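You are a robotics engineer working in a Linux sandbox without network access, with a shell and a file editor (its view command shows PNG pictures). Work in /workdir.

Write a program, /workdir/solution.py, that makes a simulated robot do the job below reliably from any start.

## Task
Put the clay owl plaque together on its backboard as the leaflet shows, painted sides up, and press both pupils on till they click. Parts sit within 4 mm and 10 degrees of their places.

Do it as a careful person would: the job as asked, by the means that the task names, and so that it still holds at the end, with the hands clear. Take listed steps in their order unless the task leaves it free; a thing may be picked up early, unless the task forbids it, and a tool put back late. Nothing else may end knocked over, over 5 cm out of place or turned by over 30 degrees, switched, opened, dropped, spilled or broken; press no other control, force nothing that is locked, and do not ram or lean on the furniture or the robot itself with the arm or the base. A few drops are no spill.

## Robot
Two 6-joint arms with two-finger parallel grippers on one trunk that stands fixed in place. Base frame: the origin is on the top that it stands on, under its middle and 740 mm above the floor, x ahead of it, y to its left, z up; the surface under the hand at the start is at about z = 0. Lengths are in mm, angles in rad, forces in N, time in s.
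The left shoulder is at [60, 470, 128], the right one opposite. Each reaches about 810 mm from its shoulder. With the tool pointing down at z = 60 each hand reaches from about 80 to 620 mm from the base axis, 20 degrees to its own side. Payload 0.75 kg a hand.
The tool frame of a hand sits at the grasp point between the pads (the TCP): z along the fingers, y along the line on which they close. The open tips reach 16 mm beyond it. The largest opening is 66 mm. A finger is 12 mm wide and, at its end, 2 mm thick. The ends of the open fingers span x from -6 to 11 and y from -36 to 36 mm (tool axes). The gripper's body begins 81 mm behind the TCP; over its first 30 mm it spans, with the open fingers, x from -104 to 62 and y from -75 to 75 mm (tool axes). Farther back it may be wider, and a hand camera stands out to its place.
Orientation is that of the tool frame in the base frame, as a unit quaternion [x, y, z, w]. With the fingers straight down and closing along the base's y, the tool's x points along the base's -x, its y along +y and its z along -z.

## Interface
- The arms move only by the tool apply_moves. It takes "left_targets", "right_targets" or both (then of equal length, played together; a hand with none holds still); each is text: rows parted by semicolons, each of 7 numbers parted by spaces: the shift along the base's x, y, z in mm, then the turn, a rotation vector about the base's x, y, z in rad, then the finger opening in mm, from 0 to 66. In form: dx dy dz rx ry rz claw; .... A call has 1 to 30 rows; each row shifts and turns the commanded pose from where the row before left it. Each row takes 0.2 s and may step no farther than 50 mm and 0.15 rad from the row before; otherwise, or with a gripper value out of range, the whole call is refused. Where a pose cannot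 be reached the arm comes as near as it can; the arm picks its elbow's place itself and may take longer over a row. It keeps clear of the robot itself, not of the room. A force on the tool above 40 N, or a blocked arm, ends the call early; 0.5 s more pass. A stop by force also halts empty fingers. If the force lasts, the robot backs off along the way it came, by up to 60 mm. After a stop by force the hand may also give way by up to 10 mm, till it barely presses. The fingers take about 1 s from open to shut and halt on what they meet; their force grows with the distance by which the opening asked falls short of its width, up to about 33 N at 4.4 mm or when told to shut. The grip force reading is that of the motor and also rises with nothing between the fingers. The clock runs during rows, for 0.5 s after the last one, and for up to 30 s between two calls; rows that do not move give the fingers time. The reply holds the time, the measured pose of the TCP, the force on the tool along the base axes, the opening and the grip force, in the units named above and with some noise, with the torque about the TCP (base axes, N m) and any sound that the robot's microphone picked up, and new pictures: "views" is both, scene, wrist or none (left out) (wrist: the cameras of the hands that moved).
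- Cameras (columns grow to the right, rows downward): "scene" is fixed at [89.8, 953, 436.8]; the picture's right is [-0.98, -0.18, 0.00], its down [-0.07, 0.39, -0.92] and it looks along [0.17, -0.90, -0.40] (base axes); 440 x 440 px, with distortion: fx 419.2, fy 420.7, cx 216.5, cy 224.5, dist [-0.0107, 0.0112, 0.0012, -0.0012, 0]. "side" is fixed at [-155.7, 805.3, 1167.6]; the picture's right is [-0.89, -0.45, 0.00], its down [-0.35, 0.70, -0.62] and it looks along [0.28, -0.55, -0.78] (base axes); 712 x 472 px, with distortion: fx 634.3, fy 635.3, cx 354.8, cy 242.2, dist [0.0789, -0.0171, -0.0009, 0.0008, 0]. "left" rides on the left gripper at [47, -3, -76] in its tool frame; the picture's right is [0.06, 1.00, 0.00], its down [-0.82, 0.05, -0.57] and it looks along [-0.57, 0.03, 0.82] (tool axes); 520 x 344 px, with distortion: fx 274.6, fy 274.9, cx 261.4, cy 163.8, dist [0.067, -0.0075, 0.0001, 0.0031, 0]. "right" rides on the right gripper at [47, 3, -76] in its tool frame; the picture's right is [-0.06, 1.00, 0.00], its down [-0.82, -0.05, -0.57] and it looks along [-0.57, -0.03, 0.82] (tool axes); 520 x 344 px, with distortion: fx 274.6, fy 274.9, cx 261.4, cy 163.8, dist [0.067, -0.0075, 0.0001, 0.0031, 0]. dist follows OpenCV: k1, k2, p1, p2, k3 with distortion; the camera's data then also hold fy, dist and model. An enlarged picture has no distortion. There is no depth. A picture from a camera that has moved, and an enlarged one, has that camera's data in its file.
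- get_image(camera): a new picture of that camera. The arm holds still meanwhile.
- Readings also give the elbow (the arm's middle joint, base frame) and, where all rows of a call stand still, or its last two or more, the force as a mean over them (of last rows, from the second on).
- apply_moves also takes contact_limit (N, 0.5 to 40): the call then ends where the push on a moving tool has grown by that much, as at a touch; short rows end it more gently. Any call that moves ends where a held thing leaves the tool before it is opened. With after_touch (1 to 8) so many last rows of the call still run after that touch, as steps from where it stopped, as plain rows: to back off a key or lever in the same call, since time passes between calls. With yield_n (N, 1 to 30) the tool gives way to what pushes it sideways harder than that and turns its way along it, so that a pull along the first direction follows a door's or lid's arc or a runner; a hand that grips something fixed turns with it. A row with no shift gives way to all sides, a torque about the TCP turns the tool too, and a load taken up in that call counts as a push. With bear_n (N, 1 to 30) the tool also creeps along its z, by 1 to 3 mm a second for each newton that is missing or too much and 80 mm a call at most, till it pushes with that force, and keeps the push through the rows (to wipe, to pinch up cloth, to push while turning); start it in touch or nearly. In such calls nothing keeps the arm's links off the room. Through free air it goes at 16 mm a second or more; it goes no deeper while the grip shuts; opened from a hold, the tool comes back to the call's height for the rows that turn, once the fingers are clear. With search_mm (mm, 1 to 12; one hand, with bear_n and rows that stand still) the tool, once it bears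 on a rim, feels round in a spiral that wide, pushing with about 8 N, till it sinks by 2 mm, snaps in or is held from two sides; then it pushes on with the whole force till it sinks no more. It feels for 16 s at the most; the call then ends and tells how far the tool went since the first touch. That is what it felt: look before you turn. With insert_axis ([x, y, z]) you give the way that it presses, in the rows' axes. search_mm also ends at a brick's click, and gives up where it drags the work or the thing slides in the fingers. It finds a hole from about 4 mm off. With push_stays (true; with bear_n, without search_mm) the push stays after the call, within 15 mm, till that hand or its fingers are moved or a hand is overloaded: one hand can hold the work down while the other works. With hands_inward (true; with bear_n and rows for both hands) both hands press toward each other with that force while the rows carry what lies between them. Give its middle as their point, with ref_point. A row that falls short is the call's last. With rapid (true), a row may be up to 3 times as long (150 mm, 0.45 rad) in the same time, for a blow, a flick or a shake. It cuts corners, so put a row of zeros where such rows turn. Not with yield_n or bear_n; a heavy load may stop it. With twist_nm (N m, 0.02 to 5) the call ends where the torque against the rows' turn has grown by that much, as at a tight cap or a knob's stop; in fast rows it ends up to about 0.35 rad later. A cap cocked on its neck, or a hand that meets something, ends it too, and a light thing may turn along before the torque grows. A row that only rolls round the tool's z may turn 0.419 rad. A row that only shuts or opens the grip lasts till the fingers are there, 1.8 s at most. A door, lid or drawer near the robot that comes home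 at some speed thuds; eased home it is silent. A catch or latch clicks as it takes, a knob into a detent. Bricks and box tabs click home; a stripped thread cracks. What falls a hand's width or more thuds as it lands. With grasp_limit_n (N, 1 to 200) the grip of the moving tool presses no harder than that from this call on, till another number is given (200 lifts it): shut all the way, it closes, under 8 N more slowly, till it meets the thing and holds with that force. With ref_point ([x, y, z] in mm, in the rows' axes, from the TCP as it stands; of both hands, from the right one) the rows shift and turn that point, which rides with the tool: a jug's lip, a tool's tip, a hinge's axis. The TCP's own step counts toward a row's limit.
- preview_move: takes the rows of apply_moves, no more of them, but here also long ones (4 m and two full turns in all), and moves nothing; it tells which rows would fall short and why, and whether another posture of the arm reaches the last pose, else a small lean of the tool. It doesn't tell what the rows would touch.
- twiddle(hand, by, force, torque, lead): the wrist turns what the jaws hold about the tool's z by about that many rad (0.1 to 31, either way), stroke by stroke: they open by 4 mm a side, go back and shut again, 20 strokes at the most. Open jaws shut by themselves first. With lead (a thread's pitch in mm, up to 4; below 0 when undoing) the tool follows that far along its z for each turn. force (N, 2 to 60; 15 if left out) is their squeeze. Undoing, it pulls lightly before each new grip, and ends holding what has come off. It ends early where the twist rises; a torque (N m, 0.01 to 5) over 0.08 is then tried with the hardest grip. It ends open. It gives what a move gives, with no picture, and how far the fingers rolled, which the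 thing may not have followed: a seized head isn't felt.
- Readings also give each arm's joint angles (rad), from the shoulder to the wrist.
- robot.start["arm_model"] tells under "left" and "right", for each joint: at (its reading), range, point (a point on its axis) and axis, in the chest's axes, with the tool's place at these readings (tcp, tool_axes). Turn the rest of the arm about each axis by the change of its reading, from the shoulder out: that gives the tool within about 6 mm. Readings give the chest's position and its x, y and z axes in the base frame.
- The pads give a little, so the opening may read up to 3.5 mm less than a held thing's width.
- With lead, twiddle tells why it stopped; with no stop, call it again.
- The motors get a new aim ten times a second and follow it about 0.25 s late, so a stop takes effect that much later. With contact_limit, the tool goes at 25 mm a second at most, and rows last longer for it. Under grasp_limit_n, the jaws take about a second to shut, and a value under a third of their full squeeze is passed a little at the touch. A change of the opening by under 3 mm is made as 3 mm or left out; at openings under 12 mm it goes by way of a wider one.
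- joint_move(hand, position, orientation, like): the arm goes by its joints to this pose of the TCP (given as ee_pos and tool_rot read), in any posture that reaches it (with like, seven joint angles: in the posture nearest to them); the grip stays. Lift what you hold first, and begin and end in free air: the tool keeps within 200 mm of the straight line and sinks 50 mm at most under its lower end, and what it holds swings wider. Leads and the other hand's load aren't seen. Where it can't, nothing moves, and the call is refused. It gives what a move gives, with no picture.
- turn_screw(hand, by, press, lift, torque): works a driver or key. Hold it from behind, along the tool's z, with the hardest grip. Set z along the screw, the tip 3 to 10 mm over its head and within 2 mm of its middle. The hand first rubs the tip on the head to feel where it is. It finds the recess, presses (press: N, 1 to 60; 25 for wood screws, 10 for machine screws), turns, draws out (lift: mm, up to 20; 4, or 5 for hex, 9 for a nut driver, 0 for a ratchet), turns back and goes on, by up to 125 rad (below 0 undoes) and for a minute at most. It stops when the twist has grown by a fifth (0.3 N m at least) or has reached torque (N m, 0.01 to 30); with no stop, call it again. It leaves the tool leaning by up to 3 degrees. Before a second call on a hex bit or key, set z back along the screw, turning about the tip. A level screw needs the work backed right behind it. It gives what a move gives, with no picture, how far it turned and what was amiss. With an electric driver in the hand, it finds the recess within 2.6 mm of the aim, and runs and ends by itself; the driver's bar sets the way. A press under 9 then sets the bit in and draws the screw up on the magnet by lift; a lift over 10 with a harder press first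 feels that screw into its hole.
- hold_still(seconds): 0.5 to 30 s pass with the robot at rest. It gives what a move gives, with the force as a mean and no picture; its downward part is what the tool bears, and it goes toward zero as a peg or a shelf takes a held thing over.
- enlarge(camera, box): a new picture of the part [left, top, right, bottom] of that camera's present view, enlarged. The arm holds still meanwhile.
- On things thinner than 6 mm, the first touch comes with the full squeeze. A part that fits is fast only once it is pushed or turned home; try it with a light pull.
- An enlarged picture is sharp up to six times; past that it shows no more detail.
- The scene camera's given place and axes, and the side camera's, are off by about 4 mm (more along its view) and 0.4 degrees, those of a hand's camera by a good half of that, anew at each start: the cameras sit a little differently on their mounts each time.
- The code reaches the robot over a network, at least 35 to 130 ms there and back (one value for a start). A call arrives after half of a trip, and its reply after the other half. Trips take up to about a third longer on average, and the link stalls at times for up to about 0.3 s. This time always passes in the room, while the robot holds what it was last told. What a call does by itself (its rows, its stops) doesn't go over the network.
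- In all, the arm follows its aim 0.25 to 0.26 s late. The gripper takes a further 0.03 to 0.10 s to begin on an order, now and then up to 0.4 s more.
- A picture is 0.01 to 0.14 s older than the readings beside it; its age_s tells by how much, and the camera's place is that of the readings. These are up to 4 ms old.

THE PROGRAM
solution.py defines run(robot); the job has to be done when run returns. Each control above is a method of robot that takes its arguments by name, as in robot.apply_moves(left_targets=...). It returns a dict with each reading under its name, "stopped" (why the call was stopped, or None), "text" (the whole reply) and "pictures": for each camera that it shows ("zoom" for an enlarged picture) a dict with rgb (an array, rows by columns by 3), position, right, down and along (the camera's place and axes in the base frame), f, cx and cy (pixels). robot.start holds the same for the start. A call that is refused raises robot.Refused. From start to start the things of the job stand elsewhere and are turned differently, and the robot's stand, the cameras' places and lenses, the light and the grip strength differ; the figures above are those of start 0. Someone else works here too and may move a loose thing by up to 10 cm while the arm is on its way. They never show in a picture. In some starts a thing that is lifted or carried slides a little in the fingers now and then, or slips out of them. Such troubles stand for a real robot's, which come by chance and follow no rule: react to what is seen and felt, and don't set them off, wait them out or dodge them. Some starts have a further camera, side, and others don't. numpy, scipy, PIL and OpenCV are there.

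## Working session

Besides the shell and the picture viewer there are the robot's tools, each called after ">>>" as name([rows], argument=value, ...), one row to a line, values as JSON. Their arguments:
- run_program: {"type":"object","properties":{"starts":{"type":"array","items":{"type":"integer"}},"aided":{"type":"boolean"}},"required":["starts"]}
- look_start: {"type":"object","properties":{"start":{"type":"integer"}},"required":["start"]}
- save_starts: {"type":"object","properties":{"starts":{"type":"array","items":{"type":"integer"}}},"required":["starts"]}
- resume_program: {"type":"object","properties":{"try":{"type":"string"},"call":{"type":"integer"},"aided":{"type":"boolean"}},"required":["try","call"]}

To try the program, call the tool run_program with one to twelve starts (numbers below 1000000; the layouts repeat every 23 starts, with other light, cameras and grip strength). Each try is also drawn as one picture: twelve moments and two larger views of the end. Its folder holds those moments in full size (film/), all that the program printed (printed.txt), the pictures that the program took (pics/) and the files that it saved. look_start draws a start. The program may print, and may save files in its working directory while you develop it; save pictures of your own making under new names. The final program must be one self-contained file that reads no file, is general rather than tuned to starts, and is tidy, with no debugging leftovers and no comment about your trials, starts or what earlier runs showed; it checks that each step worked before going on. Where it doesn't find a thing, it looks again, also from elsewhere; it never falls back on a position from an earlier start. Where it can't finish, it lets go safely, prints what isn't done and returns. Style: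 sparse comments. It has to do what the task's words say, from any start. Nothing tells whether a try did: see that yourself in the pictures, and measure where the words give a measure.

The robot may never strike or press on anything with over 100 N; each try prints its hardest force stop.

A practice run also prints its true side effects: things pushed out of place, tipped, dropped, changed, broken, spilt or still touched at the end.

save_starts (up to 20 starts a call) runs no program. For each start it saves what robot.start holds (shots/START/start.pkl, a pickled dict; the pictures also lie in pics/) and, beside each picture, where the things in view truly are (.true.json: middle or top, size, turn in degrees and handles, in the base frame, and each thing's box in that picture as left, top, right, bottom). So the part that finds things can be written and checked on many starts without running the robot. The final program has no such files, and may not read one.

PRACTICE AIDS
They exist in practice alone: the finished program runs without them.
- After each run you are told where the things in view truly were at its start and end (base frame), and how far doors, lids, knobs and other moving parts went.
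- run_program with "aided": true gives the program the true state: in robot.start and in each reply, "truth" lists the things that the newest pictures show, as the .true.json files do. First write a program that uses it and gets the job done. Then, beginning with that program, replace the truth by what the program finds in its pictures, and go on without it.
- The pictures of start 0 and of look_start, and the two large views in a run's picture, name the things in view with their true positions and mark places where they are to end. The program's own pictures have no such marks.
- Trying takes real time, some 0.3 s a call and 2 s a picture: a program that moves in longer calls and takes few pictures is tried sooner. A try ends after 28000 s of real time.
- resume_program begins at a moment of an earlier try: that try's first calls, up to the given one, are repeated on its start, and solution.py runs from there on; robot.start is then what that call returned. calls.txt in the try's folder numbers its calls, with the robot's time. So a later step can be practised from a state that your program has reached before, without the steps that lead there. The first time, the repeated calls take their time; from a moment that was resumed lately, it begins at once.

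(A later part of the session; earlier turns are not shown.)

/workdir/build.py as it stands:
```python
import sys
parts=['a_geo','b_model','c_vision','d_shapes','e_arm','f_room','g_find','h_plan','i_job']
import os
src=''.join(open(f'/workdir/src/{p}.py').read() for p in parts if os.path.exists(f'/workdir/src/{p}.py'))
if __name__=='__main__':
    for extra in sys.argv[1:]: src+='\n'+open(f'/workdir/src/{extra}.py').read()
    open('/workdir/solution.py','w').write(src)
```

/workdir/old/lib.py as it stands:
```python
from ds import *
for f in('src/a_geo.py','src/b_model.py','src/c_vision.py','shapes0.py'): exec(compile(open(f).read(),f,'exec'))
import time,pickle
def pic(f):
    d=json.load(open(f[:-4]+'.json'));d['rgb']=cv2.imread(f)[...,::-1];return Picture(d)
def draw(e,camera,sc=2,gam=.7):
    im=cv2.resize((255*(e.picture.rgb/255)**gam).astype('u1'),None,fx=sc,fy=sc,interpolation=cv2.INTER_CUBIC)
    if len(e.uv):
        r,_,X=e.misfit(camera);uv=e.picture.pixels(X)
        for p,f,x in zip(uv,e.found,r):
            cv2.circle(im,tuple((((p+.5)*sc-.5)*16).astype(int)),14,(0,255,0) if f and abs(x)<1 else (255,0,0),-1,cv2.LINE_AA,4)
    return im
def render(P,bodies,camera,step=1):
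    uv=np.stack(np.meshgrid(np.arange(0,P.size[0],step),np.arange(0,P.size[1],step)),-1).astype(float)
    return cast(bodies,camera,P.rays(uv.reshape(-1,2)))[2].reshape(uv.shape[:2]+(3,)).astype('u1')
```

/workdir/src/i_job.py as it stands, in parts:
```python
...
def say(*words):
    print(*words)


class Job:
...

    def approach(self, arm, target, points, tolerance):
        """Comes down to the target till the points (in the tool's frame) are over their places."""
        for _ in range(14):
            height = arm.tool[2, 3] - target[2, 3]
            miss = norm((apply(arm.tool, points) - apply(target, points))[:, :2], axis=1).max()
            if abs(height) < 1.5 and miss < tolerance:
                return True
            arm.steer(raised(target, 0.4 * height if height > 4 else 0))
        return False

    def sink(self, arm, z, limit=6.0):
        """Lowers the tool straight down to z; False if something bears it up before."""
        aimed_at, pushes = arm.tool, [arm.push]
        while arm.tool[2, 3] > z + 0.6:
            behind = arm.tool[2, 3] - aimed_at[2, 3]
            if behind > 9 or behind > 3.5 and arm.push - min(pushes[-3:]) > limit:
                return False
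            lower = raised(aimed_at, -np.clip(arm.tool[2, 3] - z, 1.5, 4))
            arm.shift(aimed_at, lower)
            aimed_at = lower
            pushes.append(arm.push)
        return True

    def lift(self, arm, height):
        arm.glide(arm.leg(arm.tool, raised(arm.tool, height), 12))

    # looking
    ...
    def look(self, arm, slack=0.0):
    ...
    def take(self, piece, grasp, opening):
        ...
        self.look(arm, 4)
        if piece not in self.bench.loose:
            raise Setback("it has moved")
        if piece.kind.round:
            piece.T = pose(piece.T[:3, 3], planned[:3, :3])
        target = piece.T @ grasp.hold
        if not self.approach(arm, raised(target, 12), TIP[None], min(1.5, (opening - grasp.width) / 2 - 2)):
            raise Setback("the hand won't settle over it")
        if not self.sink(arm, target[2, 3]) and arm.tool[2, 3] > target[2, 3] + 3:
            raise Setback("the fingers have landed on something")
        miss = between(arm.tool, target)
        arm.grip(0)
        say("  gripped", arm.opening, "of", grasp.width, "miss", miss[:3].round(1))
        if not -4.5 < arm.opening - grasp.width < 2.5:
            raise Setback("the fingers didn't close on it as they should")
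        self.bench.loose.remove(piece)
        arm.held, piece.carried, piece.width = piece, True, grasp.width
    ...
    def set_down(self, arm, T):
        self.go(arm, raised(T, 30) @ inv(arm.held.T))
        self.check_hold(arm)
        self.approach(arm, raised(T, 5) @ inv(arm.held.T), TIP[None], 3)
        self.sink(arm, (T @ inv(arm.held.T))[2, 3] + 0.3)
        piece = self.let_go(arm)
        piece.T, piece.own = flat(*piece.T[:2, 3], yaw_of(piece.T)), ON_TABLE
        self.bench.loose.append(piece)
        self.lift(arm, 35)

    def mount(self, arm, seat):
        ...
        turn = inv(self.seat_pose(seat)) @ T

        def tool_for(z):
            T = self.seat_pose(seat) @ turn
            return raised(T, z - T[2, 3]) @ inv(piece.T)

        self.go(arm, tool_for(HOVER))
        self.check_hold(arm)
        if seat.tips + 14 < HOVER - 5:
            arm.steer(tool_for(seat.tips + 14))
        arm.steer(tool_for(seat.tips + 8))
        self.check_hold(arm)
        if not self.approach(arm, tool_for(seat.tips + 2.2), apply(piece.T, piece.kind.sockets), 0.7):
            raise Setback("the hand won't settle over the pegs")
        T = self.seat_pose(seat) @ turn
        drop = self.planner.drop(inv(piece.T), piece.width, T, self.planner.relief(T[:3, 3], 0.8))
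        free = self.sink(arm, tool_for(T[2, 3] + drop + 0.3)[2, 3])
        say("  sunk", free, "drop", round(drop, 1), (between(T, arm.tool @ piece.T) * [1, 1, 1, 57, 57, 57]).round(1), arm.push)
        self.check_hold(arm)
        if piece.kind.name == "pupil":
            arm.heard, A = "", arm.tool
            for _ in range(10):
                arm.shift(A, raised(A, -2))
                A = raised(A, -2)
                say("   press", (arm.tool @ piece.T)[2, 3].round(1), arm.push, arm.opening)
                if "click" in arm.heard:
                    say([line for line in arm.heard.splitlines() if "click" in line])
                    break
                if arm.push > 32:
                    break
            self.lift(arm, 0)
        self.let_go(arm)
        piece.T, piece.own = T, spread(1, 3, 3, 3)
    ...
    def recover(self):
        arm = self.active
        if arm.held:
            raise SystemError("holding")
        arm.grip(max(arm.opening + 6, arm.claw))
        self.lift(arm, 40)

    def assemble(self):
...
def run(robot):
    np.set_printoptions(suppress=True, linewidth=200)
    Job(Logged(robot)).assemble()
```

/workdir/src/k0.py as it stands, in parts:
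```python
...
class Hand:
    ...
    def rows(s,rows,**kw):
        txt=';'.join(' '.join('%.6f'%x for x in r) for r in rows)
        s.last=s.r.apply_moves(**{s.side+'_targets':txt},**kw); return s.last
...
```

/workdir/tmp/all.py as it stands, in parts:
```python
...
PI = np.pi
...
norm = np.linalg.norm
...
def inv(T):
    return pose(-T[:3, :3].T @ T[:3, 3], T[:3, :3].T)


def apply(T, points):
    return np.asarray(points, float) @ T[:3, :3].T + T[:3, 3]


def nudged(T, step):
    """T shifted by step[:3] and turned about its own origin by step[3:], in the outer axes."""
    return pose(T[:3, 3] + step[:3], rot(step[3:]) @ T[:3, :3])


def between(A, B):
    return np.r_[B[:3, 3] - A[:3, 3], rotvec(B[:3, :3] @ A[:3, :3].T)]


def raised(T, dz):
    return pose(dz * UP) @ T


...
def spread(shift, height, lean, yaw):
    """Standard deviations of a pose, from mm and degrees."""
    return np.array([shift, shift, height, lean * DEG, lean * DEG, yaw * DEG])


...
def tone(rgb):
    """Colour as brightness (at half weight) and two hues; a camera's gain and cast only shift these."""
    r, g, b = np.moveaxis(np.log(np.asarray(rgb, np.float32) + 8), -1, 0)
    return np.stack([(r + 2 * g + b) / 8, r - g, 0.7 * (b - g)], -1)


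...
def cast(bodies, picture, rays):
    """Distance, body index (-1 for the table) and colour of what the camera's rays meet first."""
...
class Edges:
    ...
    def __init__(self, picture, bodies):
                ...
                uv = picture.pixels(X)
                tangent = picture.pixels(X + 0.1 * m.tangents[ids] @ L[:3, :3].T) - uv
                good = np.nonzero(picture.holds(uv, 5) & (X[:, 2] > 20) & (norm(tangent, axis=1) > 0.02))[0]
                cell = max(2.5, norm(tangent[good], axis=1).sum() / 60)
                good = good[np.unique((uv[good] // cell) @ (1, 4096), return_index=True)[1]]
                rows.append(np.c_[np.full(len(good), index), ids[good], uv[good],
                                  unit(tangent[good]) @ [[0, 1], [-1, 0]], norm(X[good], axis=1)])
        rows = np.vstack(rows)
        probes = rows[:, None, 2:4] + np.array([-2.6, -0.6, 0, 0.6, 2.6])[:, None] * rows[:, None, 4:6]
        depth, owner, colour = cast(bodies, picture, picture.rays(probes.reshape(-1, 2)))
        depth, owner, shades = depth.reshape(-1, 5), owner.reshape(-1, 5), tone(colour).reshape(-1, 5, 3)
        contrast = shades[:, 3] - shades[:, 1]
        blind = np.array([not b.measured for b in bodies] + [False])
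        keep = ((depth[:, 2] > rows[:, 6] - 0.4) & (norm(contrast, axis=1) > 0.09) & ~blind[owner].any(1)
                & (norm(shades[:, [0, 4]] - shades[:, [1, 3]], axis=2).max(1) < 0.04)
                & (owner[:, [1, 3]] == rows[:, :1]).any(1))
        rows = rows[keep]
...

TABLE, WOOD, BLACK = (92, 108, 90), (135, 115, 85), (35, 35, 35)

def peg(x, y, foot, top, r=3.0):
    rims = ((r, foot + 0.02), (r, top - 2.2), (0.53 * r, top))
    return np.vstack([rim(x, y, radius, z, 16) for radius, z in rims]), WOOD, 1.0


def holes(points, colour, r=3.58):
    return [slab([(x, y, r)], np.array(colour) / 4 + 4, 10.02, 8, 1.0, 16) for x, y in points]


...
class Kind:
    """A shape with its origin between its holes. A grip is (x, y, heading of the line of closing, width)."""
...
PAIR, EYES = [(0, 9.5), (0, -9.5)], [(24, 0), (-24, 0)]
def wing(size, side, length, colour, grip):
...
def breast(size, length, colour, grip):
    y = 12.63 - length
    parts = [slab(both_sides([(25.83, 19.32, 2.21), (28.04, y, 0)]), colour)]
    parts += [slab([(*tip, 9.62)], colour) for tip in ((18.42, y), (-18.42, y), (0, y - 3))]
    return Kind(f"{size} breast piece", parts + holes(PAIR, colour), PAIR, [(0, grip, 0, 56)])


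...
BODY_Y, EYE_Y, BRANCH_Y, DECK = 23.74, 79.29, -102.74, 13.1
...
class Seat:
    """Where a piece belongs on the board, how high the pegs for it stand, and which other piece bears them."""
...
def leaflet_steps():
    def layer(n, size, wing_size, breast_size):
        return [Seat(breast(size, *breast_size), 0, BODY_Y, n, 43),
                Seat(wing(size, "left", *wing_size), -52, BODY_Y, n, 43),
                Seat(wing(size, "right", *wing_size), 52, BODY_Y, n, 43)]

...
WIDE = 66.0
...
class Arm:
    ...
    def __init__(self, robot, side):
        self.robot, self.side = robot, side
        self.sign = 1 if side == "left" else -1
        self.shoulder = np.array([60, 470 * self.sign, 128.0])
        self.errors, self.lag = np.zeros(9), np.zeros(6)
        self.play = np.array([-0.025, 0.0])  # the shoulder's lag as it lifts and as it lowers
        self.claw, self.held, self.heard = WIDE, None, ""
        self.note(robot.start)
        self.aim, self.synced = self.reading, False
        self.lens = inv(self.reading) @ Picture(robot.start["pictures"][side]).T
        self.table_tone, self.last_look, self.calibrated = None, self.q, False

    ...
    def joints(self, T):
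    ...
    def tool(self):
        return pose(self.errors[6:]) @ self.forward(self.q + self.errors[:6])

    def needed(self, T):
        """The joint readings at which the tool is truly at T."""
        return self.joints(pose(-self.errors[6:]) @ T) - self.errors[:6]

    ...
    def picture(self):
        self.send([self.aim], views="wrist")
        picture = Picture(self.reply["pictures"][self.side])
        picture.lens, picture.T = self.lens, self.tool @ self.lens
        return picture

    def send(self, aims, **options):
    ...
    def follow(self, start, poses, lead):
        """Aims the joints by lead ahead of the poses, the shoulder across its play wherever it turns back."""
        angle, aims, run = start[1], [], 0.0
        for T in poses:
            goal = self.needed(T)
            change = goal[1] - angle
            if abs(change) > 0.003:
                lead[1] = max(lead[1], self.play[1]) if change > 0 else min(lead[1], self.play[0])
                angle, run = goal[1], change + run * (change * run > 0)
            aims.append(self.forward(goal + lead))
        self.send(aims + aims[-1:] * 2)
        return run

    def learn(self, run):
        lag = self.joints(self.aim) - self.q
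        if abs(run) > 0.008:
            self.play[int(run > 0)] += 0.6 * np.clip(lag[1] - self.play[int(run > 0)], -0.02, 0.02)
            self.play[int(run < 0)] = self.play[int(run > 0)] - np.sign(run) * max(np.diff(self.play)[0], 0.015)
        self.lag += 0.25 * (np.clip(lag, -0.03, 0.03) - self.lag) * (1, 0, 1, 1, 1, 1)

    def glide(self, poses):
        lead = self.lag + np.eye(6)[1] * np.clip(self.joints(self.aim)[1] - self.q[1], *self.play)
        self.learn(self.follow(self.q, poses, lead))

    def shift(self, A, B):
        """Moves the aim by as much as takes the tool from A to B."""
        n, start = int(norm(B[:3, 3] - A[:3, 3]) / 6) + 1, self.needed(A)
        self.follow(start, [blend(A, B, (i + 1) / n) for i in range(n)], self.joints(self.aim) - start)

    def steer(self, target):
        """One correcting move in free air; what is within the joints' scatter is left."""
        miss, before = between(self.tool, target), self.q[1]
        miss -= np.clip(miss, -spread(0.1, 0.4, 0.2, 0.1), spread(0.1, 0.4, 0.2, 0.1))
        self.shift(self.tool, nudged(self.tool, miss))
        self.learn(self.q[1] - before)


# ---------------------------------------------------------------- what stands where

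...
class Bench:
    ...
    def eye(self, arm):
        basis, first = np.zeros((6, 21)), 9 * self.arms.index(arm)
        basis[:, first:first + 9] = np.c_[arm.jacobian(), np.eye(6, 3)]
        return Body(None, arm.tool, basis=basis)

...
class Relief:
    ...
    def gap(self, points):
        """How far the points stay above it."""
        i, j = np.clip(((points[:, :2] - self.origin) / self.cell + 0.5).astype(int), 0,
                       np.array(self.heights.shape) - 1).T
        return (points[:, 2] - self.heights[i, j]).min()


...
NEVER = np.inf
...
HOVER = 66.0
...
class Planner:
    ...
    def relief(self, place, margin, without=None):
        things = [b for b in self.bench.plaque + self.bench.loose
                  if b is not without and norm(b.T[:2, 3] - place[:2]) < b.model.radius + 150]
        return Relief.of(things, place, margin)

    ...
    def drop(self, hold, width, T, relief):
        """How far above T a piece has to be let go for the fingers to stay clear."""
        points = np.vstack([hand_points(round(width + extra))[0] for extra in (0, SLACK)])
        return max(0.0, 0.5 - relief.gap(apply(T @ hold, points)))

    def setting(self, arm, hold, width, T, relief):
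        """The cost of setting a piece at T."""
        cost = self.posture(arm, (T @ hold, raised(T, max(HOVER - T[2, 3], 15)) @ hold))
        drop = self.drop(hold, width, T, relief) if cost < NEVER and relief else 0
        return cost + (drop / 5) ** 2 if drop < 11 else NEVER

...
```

View /workdir/tmp/a.png

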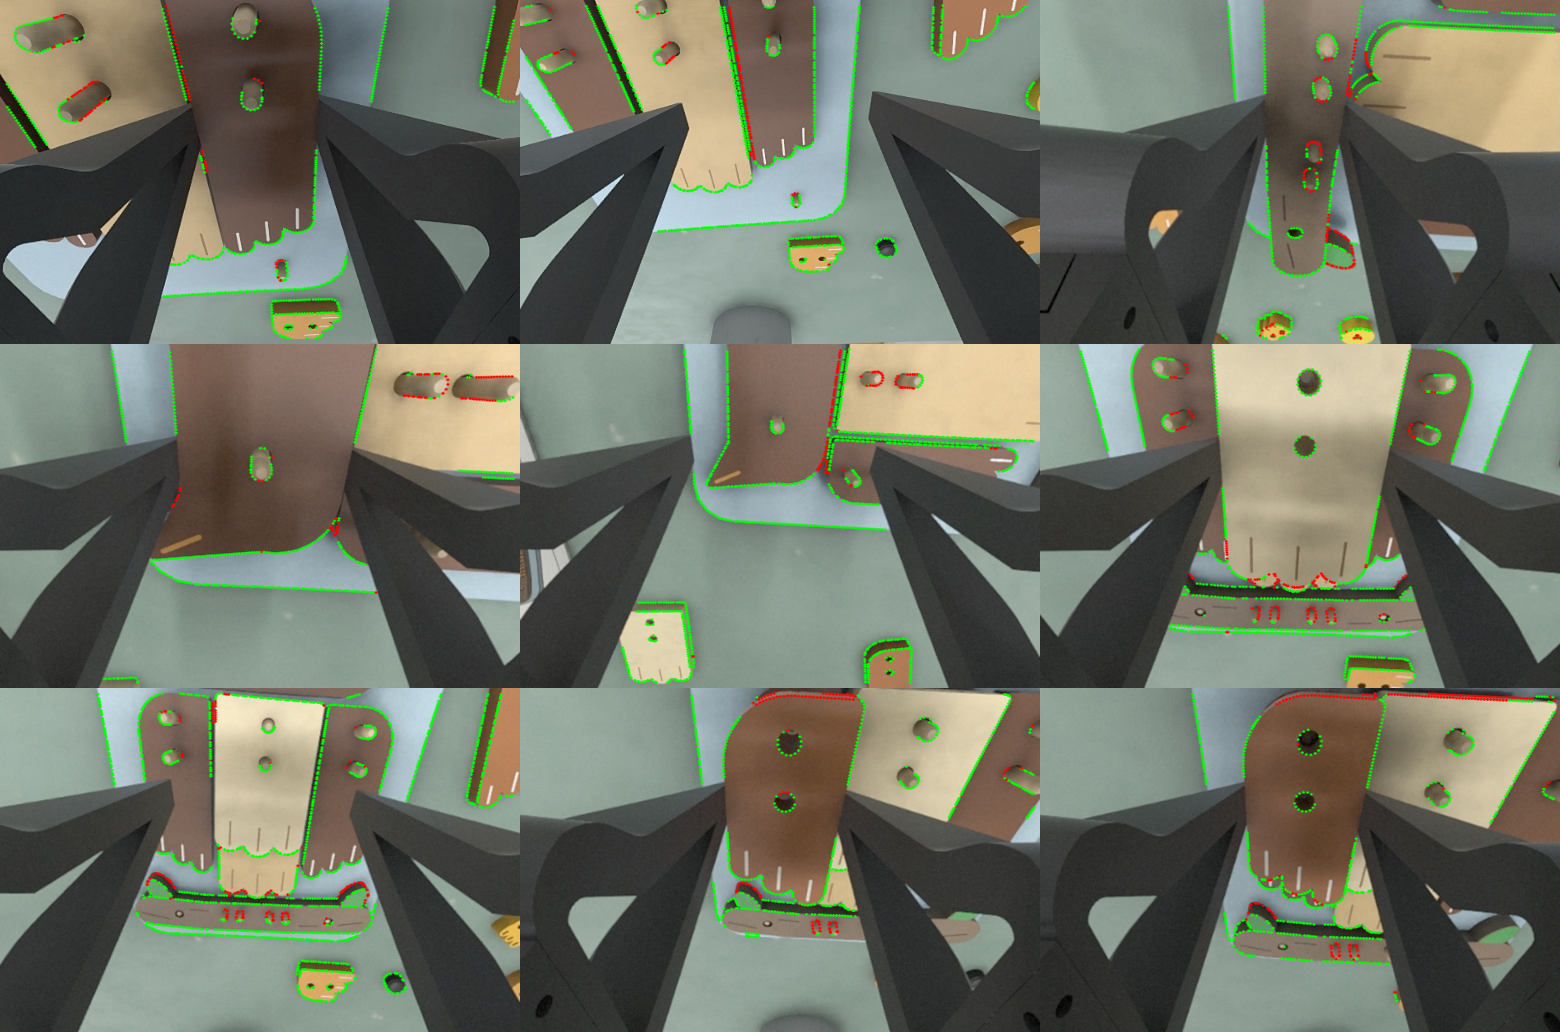

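```bash
cd /workdir && cat > ed.py <<'EOF'
def sub(f,*pairs):
    p=f'/workdir/src/{f}.py';s=open(p).read()
    for a,b in zip(pairs[::2],pairs[1::2]):
        assert s.count(a)==1,(f,s.count(a),a)
        s=s.replace(a,b)
    open(p,'w').write(s)
def cut(f,a,b,new):
    p=f'/workdir/src/{f}.py';s=open(p).read();assert s.count(a)==1,(f,s.count(a),a);i=s.index(a);j=s.index(b,i+1) if b else len(s)
    open(p,'w').write(s[:i]+new+s[j:])
EOF
python3 - <<'EOF'
from ed import *
cut('c_vision','        probes = rows[:, None','        blind =','''        offsets = np.array([-2.6, -0.6, 0, 0.6, 2.6, 0, 0]) + np.outer(7 * picture.f[0] / rows[:, 6], [0] * 5 + [-1, 1])
        rays = picture.rays(rows[:, None, 2:4] + offsets[..., None] * rows[:, None, 4:6])
        depth, owner, colour = cast(bodies, picture, rays.reshape(-1, 3))
        depth, owner, colour = depth.reshape(-1, 7), owner.reshape(-1, 7), colour.reshape(-1, 7, 3)
        level = np.c_[depth, rows[:, 6]] * (rays @ picture.T[2, :3])[:, [0, 1, 2, 3, 4, 5, 6, 2]]
        fixed = np.array([not b.carried for b in bodies] + [False])
        for near, far in (([0, 1], 5), ([3, 4], 6)):
            crevice = fixed[owner[:, far]] & (level[:, near].mean(1) < level[:, [far, 7]].min(1) - 3)
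            colour[np.ix_(crevice, near)] *= 0.35
        owner, shades = owner[:, :5], tone(colour)
        contrast = shades[:, 3] - shades[:, 1]
''')
sub('d_shapes','for radius, z in rims]), WOOD, 1.0','for radius, z in rims]), WOOD, 0.62',
 '(135, 115, 85)','(140, 122, 97)',
 '''        return [Seat(breast(size, *breast_size), 0, BODY_Y, n, 43),
                Seat(wing(size, "left", *wing_size), -52, BODY_Y, n, 43),
                Seat(wing(size, "right", *wing_size), 52, BODY_Y, n, 43)]''',
 '''        return [Seat(wing(size, "left", *wing_size), -52, BODY_Y, n, 43),
                Seat(wing(size, "right", *wing_size), 52, BODY_Y, n, 43),
                Seat(breast(size, *breast_size), 0, BODY_Y, n, 43)]''',
 '''    return Kind(f"{size} breast piece", parts + holes(PAIR, colour), PAIR, [(0, grip, 0, 56)])''',
 '''    grips = [(0, grip, 0, 56)] + ([(0, (21.5 - length) / 2, PI / 2, 21.5 + length)] if length < 35 else [])
    return Kind(f"{size} breast piece", parts + holes(PAIR, colour), PAIR, grips)''')
sub('e_arm','''        self.claw, self.held, self.heard = WIDE, None, ""
''','''        self.slack = 0.0  # where the first joint's aim stands within its play
        self.claw, self.held, self.heard, self.free_push = WIDE, None, "", 5.0
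''','''        angle, aims, run = start[1], [], 0.0
''','''        angle, aims, run, before, twist = start[1], [], 0.0, self.q[0], self.joints(self.aim)[0]
''','''        self.send(aims + aims[-1:] * 2)
''','''        self.send(aims + aims[-1:] * 2)
        self.slack = np.clip(self.slack + self.joints(self.aim)[0] - twist - self.q[0] + before, -0.002, 0.002)
''','''    def learn(self, run):
        lag = self.joints(self.aim) - self.q
''','''    def learn(self, run, sunk):
        lag = self.joints(self.aim) - self.q
        if sunk > 4:
            self.free_push = self.push
''')
cut('e_arm','    def glide(',None,'''    def glide(self, poses):
        lead = self.lag + np.eye(6)[1] * np.clip(self.joints(self.aim)[1] - self.q[1], *self.play)
        self.learn(self.follow(self.q, poses, lead), poses[-min(4, len(poses))][2, 3] - poses[-1][2, 3])

    def nudge(self, step):
        """Moves the aim by as much as moves the tool by this step."""
        n, start = int(norm(step[:3]) / 6) + 1, self.tool
        poses = [nudged(start, step * (i + 1) / n) for i in range(n)]
        lead, swing = self.joints(self.aim) - self.q, self.needed(poses[-1])[0] - self.q[0]
        lead[0] += 0.002 * np.sign(swing) * (abs(swing) > 0.0008) - self.slack
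        self.follow(self.q, poses, lead)

    def steer(self, target):
        """One correcting move in free air; what is within the joints' scatter is left."""
        miss, angle, height = between(self.tool, target), self.q[1], self.tool[2, 3]
        self.nudge(miss - np.clip(miss, -spread(0.1, 0.1, 0.25, 0.1), spread(0.1, 0.1, 0.25, 0.1)))
        self.learn(self.q[1] - angle, height - self.tool[2, 3])
''')
cut('i_job','    def approach(','    def lift(','''    def approach(self, arm, target, points, tolerance):
        """Comes down to the target's level, the last of the way only with the points (of the tool) over their places."""
        for _ in range(18):
            height = arm.tool[2, 3] - target[2, 3]
            miss = norm((apply(arm.tool, points) - apply(target, points))[:, :2], axis=1).max()
            if height < -1 or height < 1.5 and miss < tolerance:
                break
            step = 0 if miss > tolerance and height < 4.5 else np.clip(0.55 * height, 2.5, 12)
            arm.steer(raised(target, height - step))
        say("  approach", _, round(miss, 1), round(height, 1))
        return miss < tolerance + 1

    def sink(self, arm, target, limit):
        """Lowers the tool to the target; False if something bears it up before, with limit newtons."""
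        level = arm.tool[2, 3]
        while arm.tool[2, 3] > target[2, 3] + 0.6:
            behind = arm.tool[2, 3] - level
            if behind > 6 + limit or behind > 2 and arm.push - arm.free_push > limit:
                return False
            miss = between(arm.tool, target)[:3]
            step = np.r_[0.6 * (miss[:2] - np.clip(miss[:2], -0.3, 0.3)), np.clip(miss[2], -4, -1.5), 0, 0, 0]
            arm.nudge(step)
            level = min(level, arm.tool[2, 3] - step[2] + 1) + step[2]
        return True

''')
sub('i_job','not self.sink(arm, target[2, 3]) and','not self.sink(arm, target, 5) and',
 'self.sink(arm, (T @ inv(arm.held.T))[2, 3] + 0.3)','self.sink(arm, raised(T, 0.5) @ inv(arm.held.T), 4)',
 '''        if seat.tips + 14 < HOVER - 5:
            arm.steer(tool_for(seat.tips + 14))
        arm.steer(tool_for(seat.tips + 8))
''','''        if seat.tips + 20 < HOVER - 5:
            arm.steer(tool_for(seat.tips + 20))
        arm.steer(tool_for(seat.tips + 9))
''','tool_for(seat.tips + 2.2), apply(piece.T, piece.kind.sockets), 0.7','tool_for(seat.tips + 0.5), apply(piece.T, piece.kind.sockets), 0.8',
 'tool_for(T[2, 3] + drop + 0.3)[2, 3])','tool_for(T[2, 3] + drop + 0.3), 9)',
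 '''                arm.shift(A, raised(A, -2))
                A = raised(A, -2)
''','''                arm.nudge(-2 * np.eye(6)[2])
''')
sub('h_plan','return cost + (drop / 5) ** 2 if drop < 11 else NEVER','return cost + (drop / 5) ** 2 if drop < 13 else NEVER',
 'return max(0.0, 0.5 - relief.gap(apply(T @ hold, points)))','return max(0.0, -relief.gap(apply(T @ hold, points)))')
sub('i_job','''        if arm.held:
            raise SystemError("holding")
''','''        if arm.held:
            self.lift(arm, 30)
            self.look(arm)
            raise SystemError("holding")
''')
EOF
sed -i 's/Job(Logged(robot))/Job(robot)/' src/i_job.py; python3 build.py dev; python3 t5.py | head -8
```

```text
0 l0/0 r-10/0 l0/8 l0/2 l10/8 l0/0 r-10/0 l0/8 r-20/1 l-20/0 r-10/0 r-20/0 l0/0 r-20/0 l-10/0 1
1 l0/0 r0/0 l0/8 l0/2 l-10/8 l0/0 r0/0 l10/8 r10/0 l10/0 r0/0 r0/0 r10/0 r10/0 r20/0 1
2 l0/0 r0/0 l-20/8 l10/2 l-20/8 l10/0 r0/0 l0R r0/0 l10/0 r0/0 r0/0 l30R r0/0 r10/0 1
3 l0/0 r-10/0 l0/8 l0/3 l10/8 l0/0 r-10/0 l0/8 r20/1 l0/0 r-10/0 r20/0 l-30/0 r-20/0 r30/0 1
4 l-10/0 r0R l0/8 l-10/2 l0/8 l0/0 l10/0 l0/8 r0/0 l-10/0 r0R r10/0 r-10/0 r10/0 r0/0 1
5 l0/0 r0/0 l-10/8 l10/2 l20/8 l0/0 r0/0 l-10/8 r10/0 l-30R r0/0 r0/0 r0/0 r0/0 r10/0 1
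6 l0/0 r0/0 l0/8 l0/2 l0/8 l0/0 r0/0 l0/8 r-10R l0/0 r0/0 r-10/0 r-20R r-10/0 r20/0 1
7 l0/0 r-30/0 l-10/8 l0/2 l-10/8 l0/0 r0/0 l-10/8 r0/0 l0/0 r0/0 r0/0 NONE:beak r0/0 r-10/0 1
```

>>> run_program(starts=[1,2])

```text
start 1: the program crashed; ended at 553 s after 322 calls; force stops 0; side effects: pq foot is still touched; picture: runs/013_start1/film.png
truly, at the start (base frame, mm): plaque backboard middle [335.0, -10.0, 26.0], turned -90.0 degrees; long breast piece middle [244.0, 157.0, 5.0], turned -94.0 degrees; medium breast piece middle [509.0, 222.0, 5.0], turned -177.0 degrees; short breast piece middle [524.0, -424.0, 5.0], turned 39.0 degrees; long left wing middle [269.0, 381.0, 5.0], turned 26.0 degrees; medium left wing middle [288.0, 251.0, 5.0], turned -168.0 degrees; short left wing middle [145.0, -84.0, 5.0], turned 0.0 degrees; long right wing middle [232.0, -171.0, 5.0], turned -91.0 degrees; medium right wing middle [368.0, -167.0, 5.0], turned -78.0 degrees; short right wing middle [159.0, -277.0, 5.0], turned 15.0 degrees; owl head middle [544.0, 367.0, 5.0], turned -135.0 degrees; owl face middle [446.0, -300.0, 10.0], turned -32.0 degrees; owl beak middle [241.0, -325.0, 7.0], turned -72.0 degrees; eye ring middle [298.0, -235.0, 5.0], turned -22.0 degrees; eye ring middle [336.0, -375.0, 5.0], turned 161.0 degrees; clay branch middle [392.0, 333.0, 10.0], turned -97.0 degrees
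truly, at the end (base frame, mm): plaque backboard middle [335.0, -10.0, 26.0], turned -90.0 degrees; long breast piece middle [315.0, -9.0, 19.0], turned -90.0 degrees; medium breast piece middle [335.0, -9.0, 29.0], turned -90.0 degrees; short breast piece middle [524.0, -424.0, 5.0], turned 39.0 degrees; long left wing middle [325.0, 44.0, 19.0], turned -94.0 degrees; medium left wing middle [340.0, 43.0, 29.0], turned -94.0 degrees; short left wing middle [145.0, -84.0, 5.0], turned 0.0 degrees; long right wing middle [325.0, -64.0, 19.0], turned -87.0 degrees; medium right wing middle [340.0, -63.0, 29.0], turned -86.0 degrees; short right wing middle [159.0, -277.0, 5.0], turned 15.0 degrees; owl head middle [419.0, -10.0, 19.0], turned -90.0 degrees; owl face middle [446.0, -300.0, 10.0], turned -32.0 degrees; owl beak middle [241.0, -325.0, 7.0], turned -72.0 degrees; eye ring middle [298.0, -235.0, 5.0], turned -22.0 degrees; eye ring middle [336.0, -375.0, 5.0], turned 161.0 degrees; clay branch middle [241.0, -9.0, 24.0], turned -90.0 degrees
.0 
  lost sight of face
  look r []
  look r []
  approach 4 0.9 0.0
  gripped 38.2 of 40 miss [-0.1 -0.4 -0.1]
  look r []
  hold [ 0.2 -0.2 -0.  -0.1  0.1  0. ] 158 0.98
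  look r []
  hold [ 0.  -0.  -0.   0.1  0.1  0. ] 157 0.88
  look r []
  hold [-0.  -0.   0.  -0.1  0.   0. ] 159 0.91
  approach 3 0.6 1.1
  sunk True drop 0.0 [-0.1  0.4  0.7 -0.   0.1  0.1] 11.65
  look r []
  hold [-0.1 -0.   0.2  0.1 -0.4 -0.3] 110 0.97
  look r [('long brea', 121, 0.73)]
  seated [ 0.2  0.4  0.6 -0.1  0.7  0.1] 123 0.98
medium breast piece call 271 left tilt -10 open 66.0 
  look l []
  look l []
  approach 3 0.4 0.5
  gripped 54.8 of 56 miss [-0.1 -0.4  0.3]
  look l []
  hold [ 0.   0.  -0.2  0.1  0.2 -0.2] 200 0.98
  look l []
  hold [-0.1 -0.   0.1  0.  -0.1  0. ] 178 0.99
  look l []
  hold [ 0.1 -0.  -0.   0.1  0.1  0. ] 164 0.98
  approach 3 0.9 -2.6
  sunk True drop 9.9 [ 0.4  0.6 10.2 -0.2 -0.2 -0.1] 4.43
  look l []
  hold [ 0.  -0.  -0.  -0.1  0.  -0. ] 103 0.99
  look l [('long left', 48, 0.6), ('long righ', 93, 0.74)]
  seated [-0.   0.5  0.9  0.2 -0.3 -0.3] 143 0.99
foot call 303 right tilt 0 open 45.0 
  look r []
  look r []
  approach 4 0.6 -0.8
  gripped 23.4 of 25.2 miss [ 0.7 -0.2  0. ]
  look r [('foot', 102, 0.59)]
  hold [-0.2 -0.1 -0.   0.2  0.1 -0.2] 102 0.59
  look r [('long brea', 61, 0.69), ('foot', 103, 0.49)]
  hold [0. 0. 0. 0. 0. 0.] 103 0.49
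  SETBACK it has slipped
  look r [('long brea', 43, 0.7), ('foot', 101, 0.71)]
Traceback (most recent call last):
  File "solution.py", line 1492, in assemble
    self.fill(seat)
    ~~~~~~~~~^^^^^^
  File "solution.py", line 1469, in fill
    self.mount(grasp.arm, seat)
    ~~~~~~~~~~^^^^^^^^^^^^^^^^^
  File "solution.py", line 1424, in mount
    self.check_hold(arm)
    ~~~~~~~~~~~~~~~^^^^^
  File "solution.py", line 1393, in check_hold
    raise Setback("it has slipped")
<run_path>.Setback: it has slipped

During handling of the above exception, another exception occurred:

Traceback (most recent call last):
  File "solution.py", line 1504, in run
    Job(robot).assemble()
    ~~~~~~~~~~~~~~~~~~~^^
  File "solution.py", line 1496, in assemble
    self.recover()
    ~~~~~~~~~~~~^^
  File "solution.py", line 1478, in recover
    raise SystemError("holding")
SystemError: holding

start 2: the program crashed; ended at 617 s after 344 calls; force stops 0; side effects: pq foot is still touched; picture: runs/013_start2/film.png
truly, at the start (base frame, mm): plaque backboard middle [340.0, -53.0, 26.0], turned -89.0 degrees; long breast piece middle [229.0, 133.0, 5.0], turned -89.0 degrees; medium breast piece middle [473.0, 126.0, 5.0], turned 85.0 degrees; short breast piece middle [402.0, -513.0, 5.0], turned -85.0 degrees; long left wing middle [330.0, 435.0, 5.0], turned 120.0 degrees; medium left wing middle [161.0, 252.0, 5.0], turned 122.0 degrees; short left wing middle [359.0, 103.0, 5.0], turned 117.0 degrees; long right wing middle [306.0, -189.0, 5.0], turned -90.0 degrees; medium right wing middle [98.0, -243.0, 5.0], turned 125.0 degrees; short right wing middle [298.0, -384.0, 5.0], turned 149.0 degrees; owl head middle [508.0, 355.0, 5.0], turned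 -101.0 degrees; owl face middle [465.0, -426.0, 10.0], turned -9.0 degrees; owl beak middle [105.0, -36.0, 7.0], turned -39.0 degrees; eye ring middle [168.0, -337.0, 5.0], turned 74.0 degrees; eye ring middle [430.0, -210.0, 5.0], turned 79.0 degrees; clay branch middle [377.0, 246.0, 10.0], turned -91.0 degrees
truly, at the end (base frame, mm): plaque backboard middle [340.0, -52.0, 26.0], turned -89.0 degrees; long breast piece middle [320.0, -53.0, 19.0], turned -88.0 degrees; medium breast piece middle [340.0, -52.0, 29.0], turned -89.0 degrees; short breast piece middle [402.0, -513.0, 5.0], turned -85.0 degrees; long left wing middle [329.0, 2.0, 19.0], turned -92.0 degrees; medium left wing middle [344.0, 1.0, 29.0], turned -89.0 degrees; short left wing middle [359.0, 103.0, 5.0], turned 117.0 degrees; long right wing middle [331.0, -105.0, 19.0], turned -88.0 degrees; medium right wing middle [345.0, -104.0, 29.0], turned -89.0 degrees; short right wing middle [298.0, -384.0, 5.0], turned 149.0 degrees; owl head middle [425.0, -51.0, 19.0], turned -89.0 degrees; owl face middle [465.0, -426.0, 10.0], turned -9.0 degrees; owl beak middle [105.0, -36.0, 7.0], turned -39.0 degrees; eye ring middle [168.0, -337.0, 5.0], turned 74.0 degrees; eye ring middle [430.0, -210.0, 5.0], turned 79.0 degrees; clay branch middle [246.0, -53.0, 24.0], turned -89.0 degrees
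5 -1.   0.8]
  look l []
  hold [-0.1  0.  -0.2 -0.2 -0.1  0.4] 202 1.0
  look l []
  hold [-0. -0.  0.  0. -0. -0.] 199 0.96
  approach 4 0.2 0.6
medium breast piece call 290 right tilt 0 open 66.0 
  look r []
  look r [('backboard', 58, 0.66)]
  approach 3 0.3 -2.7
  gripped 55.0 of 56 miss [ 0.1 -0.6 -0.4]
  look r [('backboard', 19, 0.0)]
  hold [-0.1  0.   0.2  0.4  0.1  0.2] 178 0.97
  look r []
  hold [ 0. -0.  0.  0. -0.  0.] 176 0.98
  look r []
  hold [ 0. -0. -0. -0. -0.  0.] 175 0.98
  approach 2 0.7 0.8
  sunk True drop 8.5 [ 0.4 -0.3  9.3  0.1 -0.1 -0. ] 5.03
  look r [('medium ri', 69, 0.8)]
  hold [ 0.1  0.  -0.1 -0.   0.  -0. ] 128 1.0
  look r [('long left', 0, 0.0), ('long righ', 69, 0.43), ('medium le', 149, 0.71), ('medium ri', 159, 0.78)]
  seated [-0.   0.1  0.9 -0.1  0.   0.5] 144 1.0
foot call 319 right tilt 0 open 45.0 
  look r []
  found foot [ 233. -313.] 0.86 1.23
  SETBACK it isn't where it was
foot call 323 right tilt 0 open 45.0 
  look r []
  look r []
  approach 3 0.7 0.8
  gripped 23.4 of 25.2 miss [-0.2 -0.5  0.3]
  look r [('foot', 107, 0.64)]
  hold [ 0.1 -0.1 -0.5 -0.1  0.3  0.1] 107 0.64
  look r [('long brea', 69, 0.72), ('foot', 104, 0.61)]
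  hold [-0.   0.   0.1  0.4  0.7  0.3] 104 0.61
  look r [('long brea', 82, 0.71), ('branch', 270, 0.75), ('foot', 107, 0.43)]
  hold [0. 0. 0. 0. 0. 0.] 107 0.43
  SETBACK it has slipped
  look r [('long brea', 72, 0.69), ('branch', 289, 0.79), ('foot', 105, 0.66)]
Traceback (most recent call last):
  File "solution.py", line 1492, in assemble
    self.fill(seat)
    ~~~~~~~~~^^^^^^
  File "solution.py", line 1469, in fill
    self.mount(grasp.arm, seat)
    ~~~~~~~~~~^^^^^^^^^^^^^^^^^
  File "solution.py", line 1428, in mount
    self.check_hold(arm)
    ~~~~~~~~~~~~~~~^^^^^
  File "solution.py", line 1393, in check_hold
    raise Setback("it has slipped")
<run_path>.Setback: it has slipped

During handling of the above exception, another exception occurred:

Traceback (most recent call last):
  File "solution.py", line 1504, in run
    Job(robot).assemble()
    ~~~~~~~~~~~~~~~~~~~^^
  File "solution.py", line 1496, in assemble
    self.recover()
    ~~~~~~~~~~~~^^
  File "solution.py", line 1478, in recover
    raise SystemError("holding")
SystemError: holding
```

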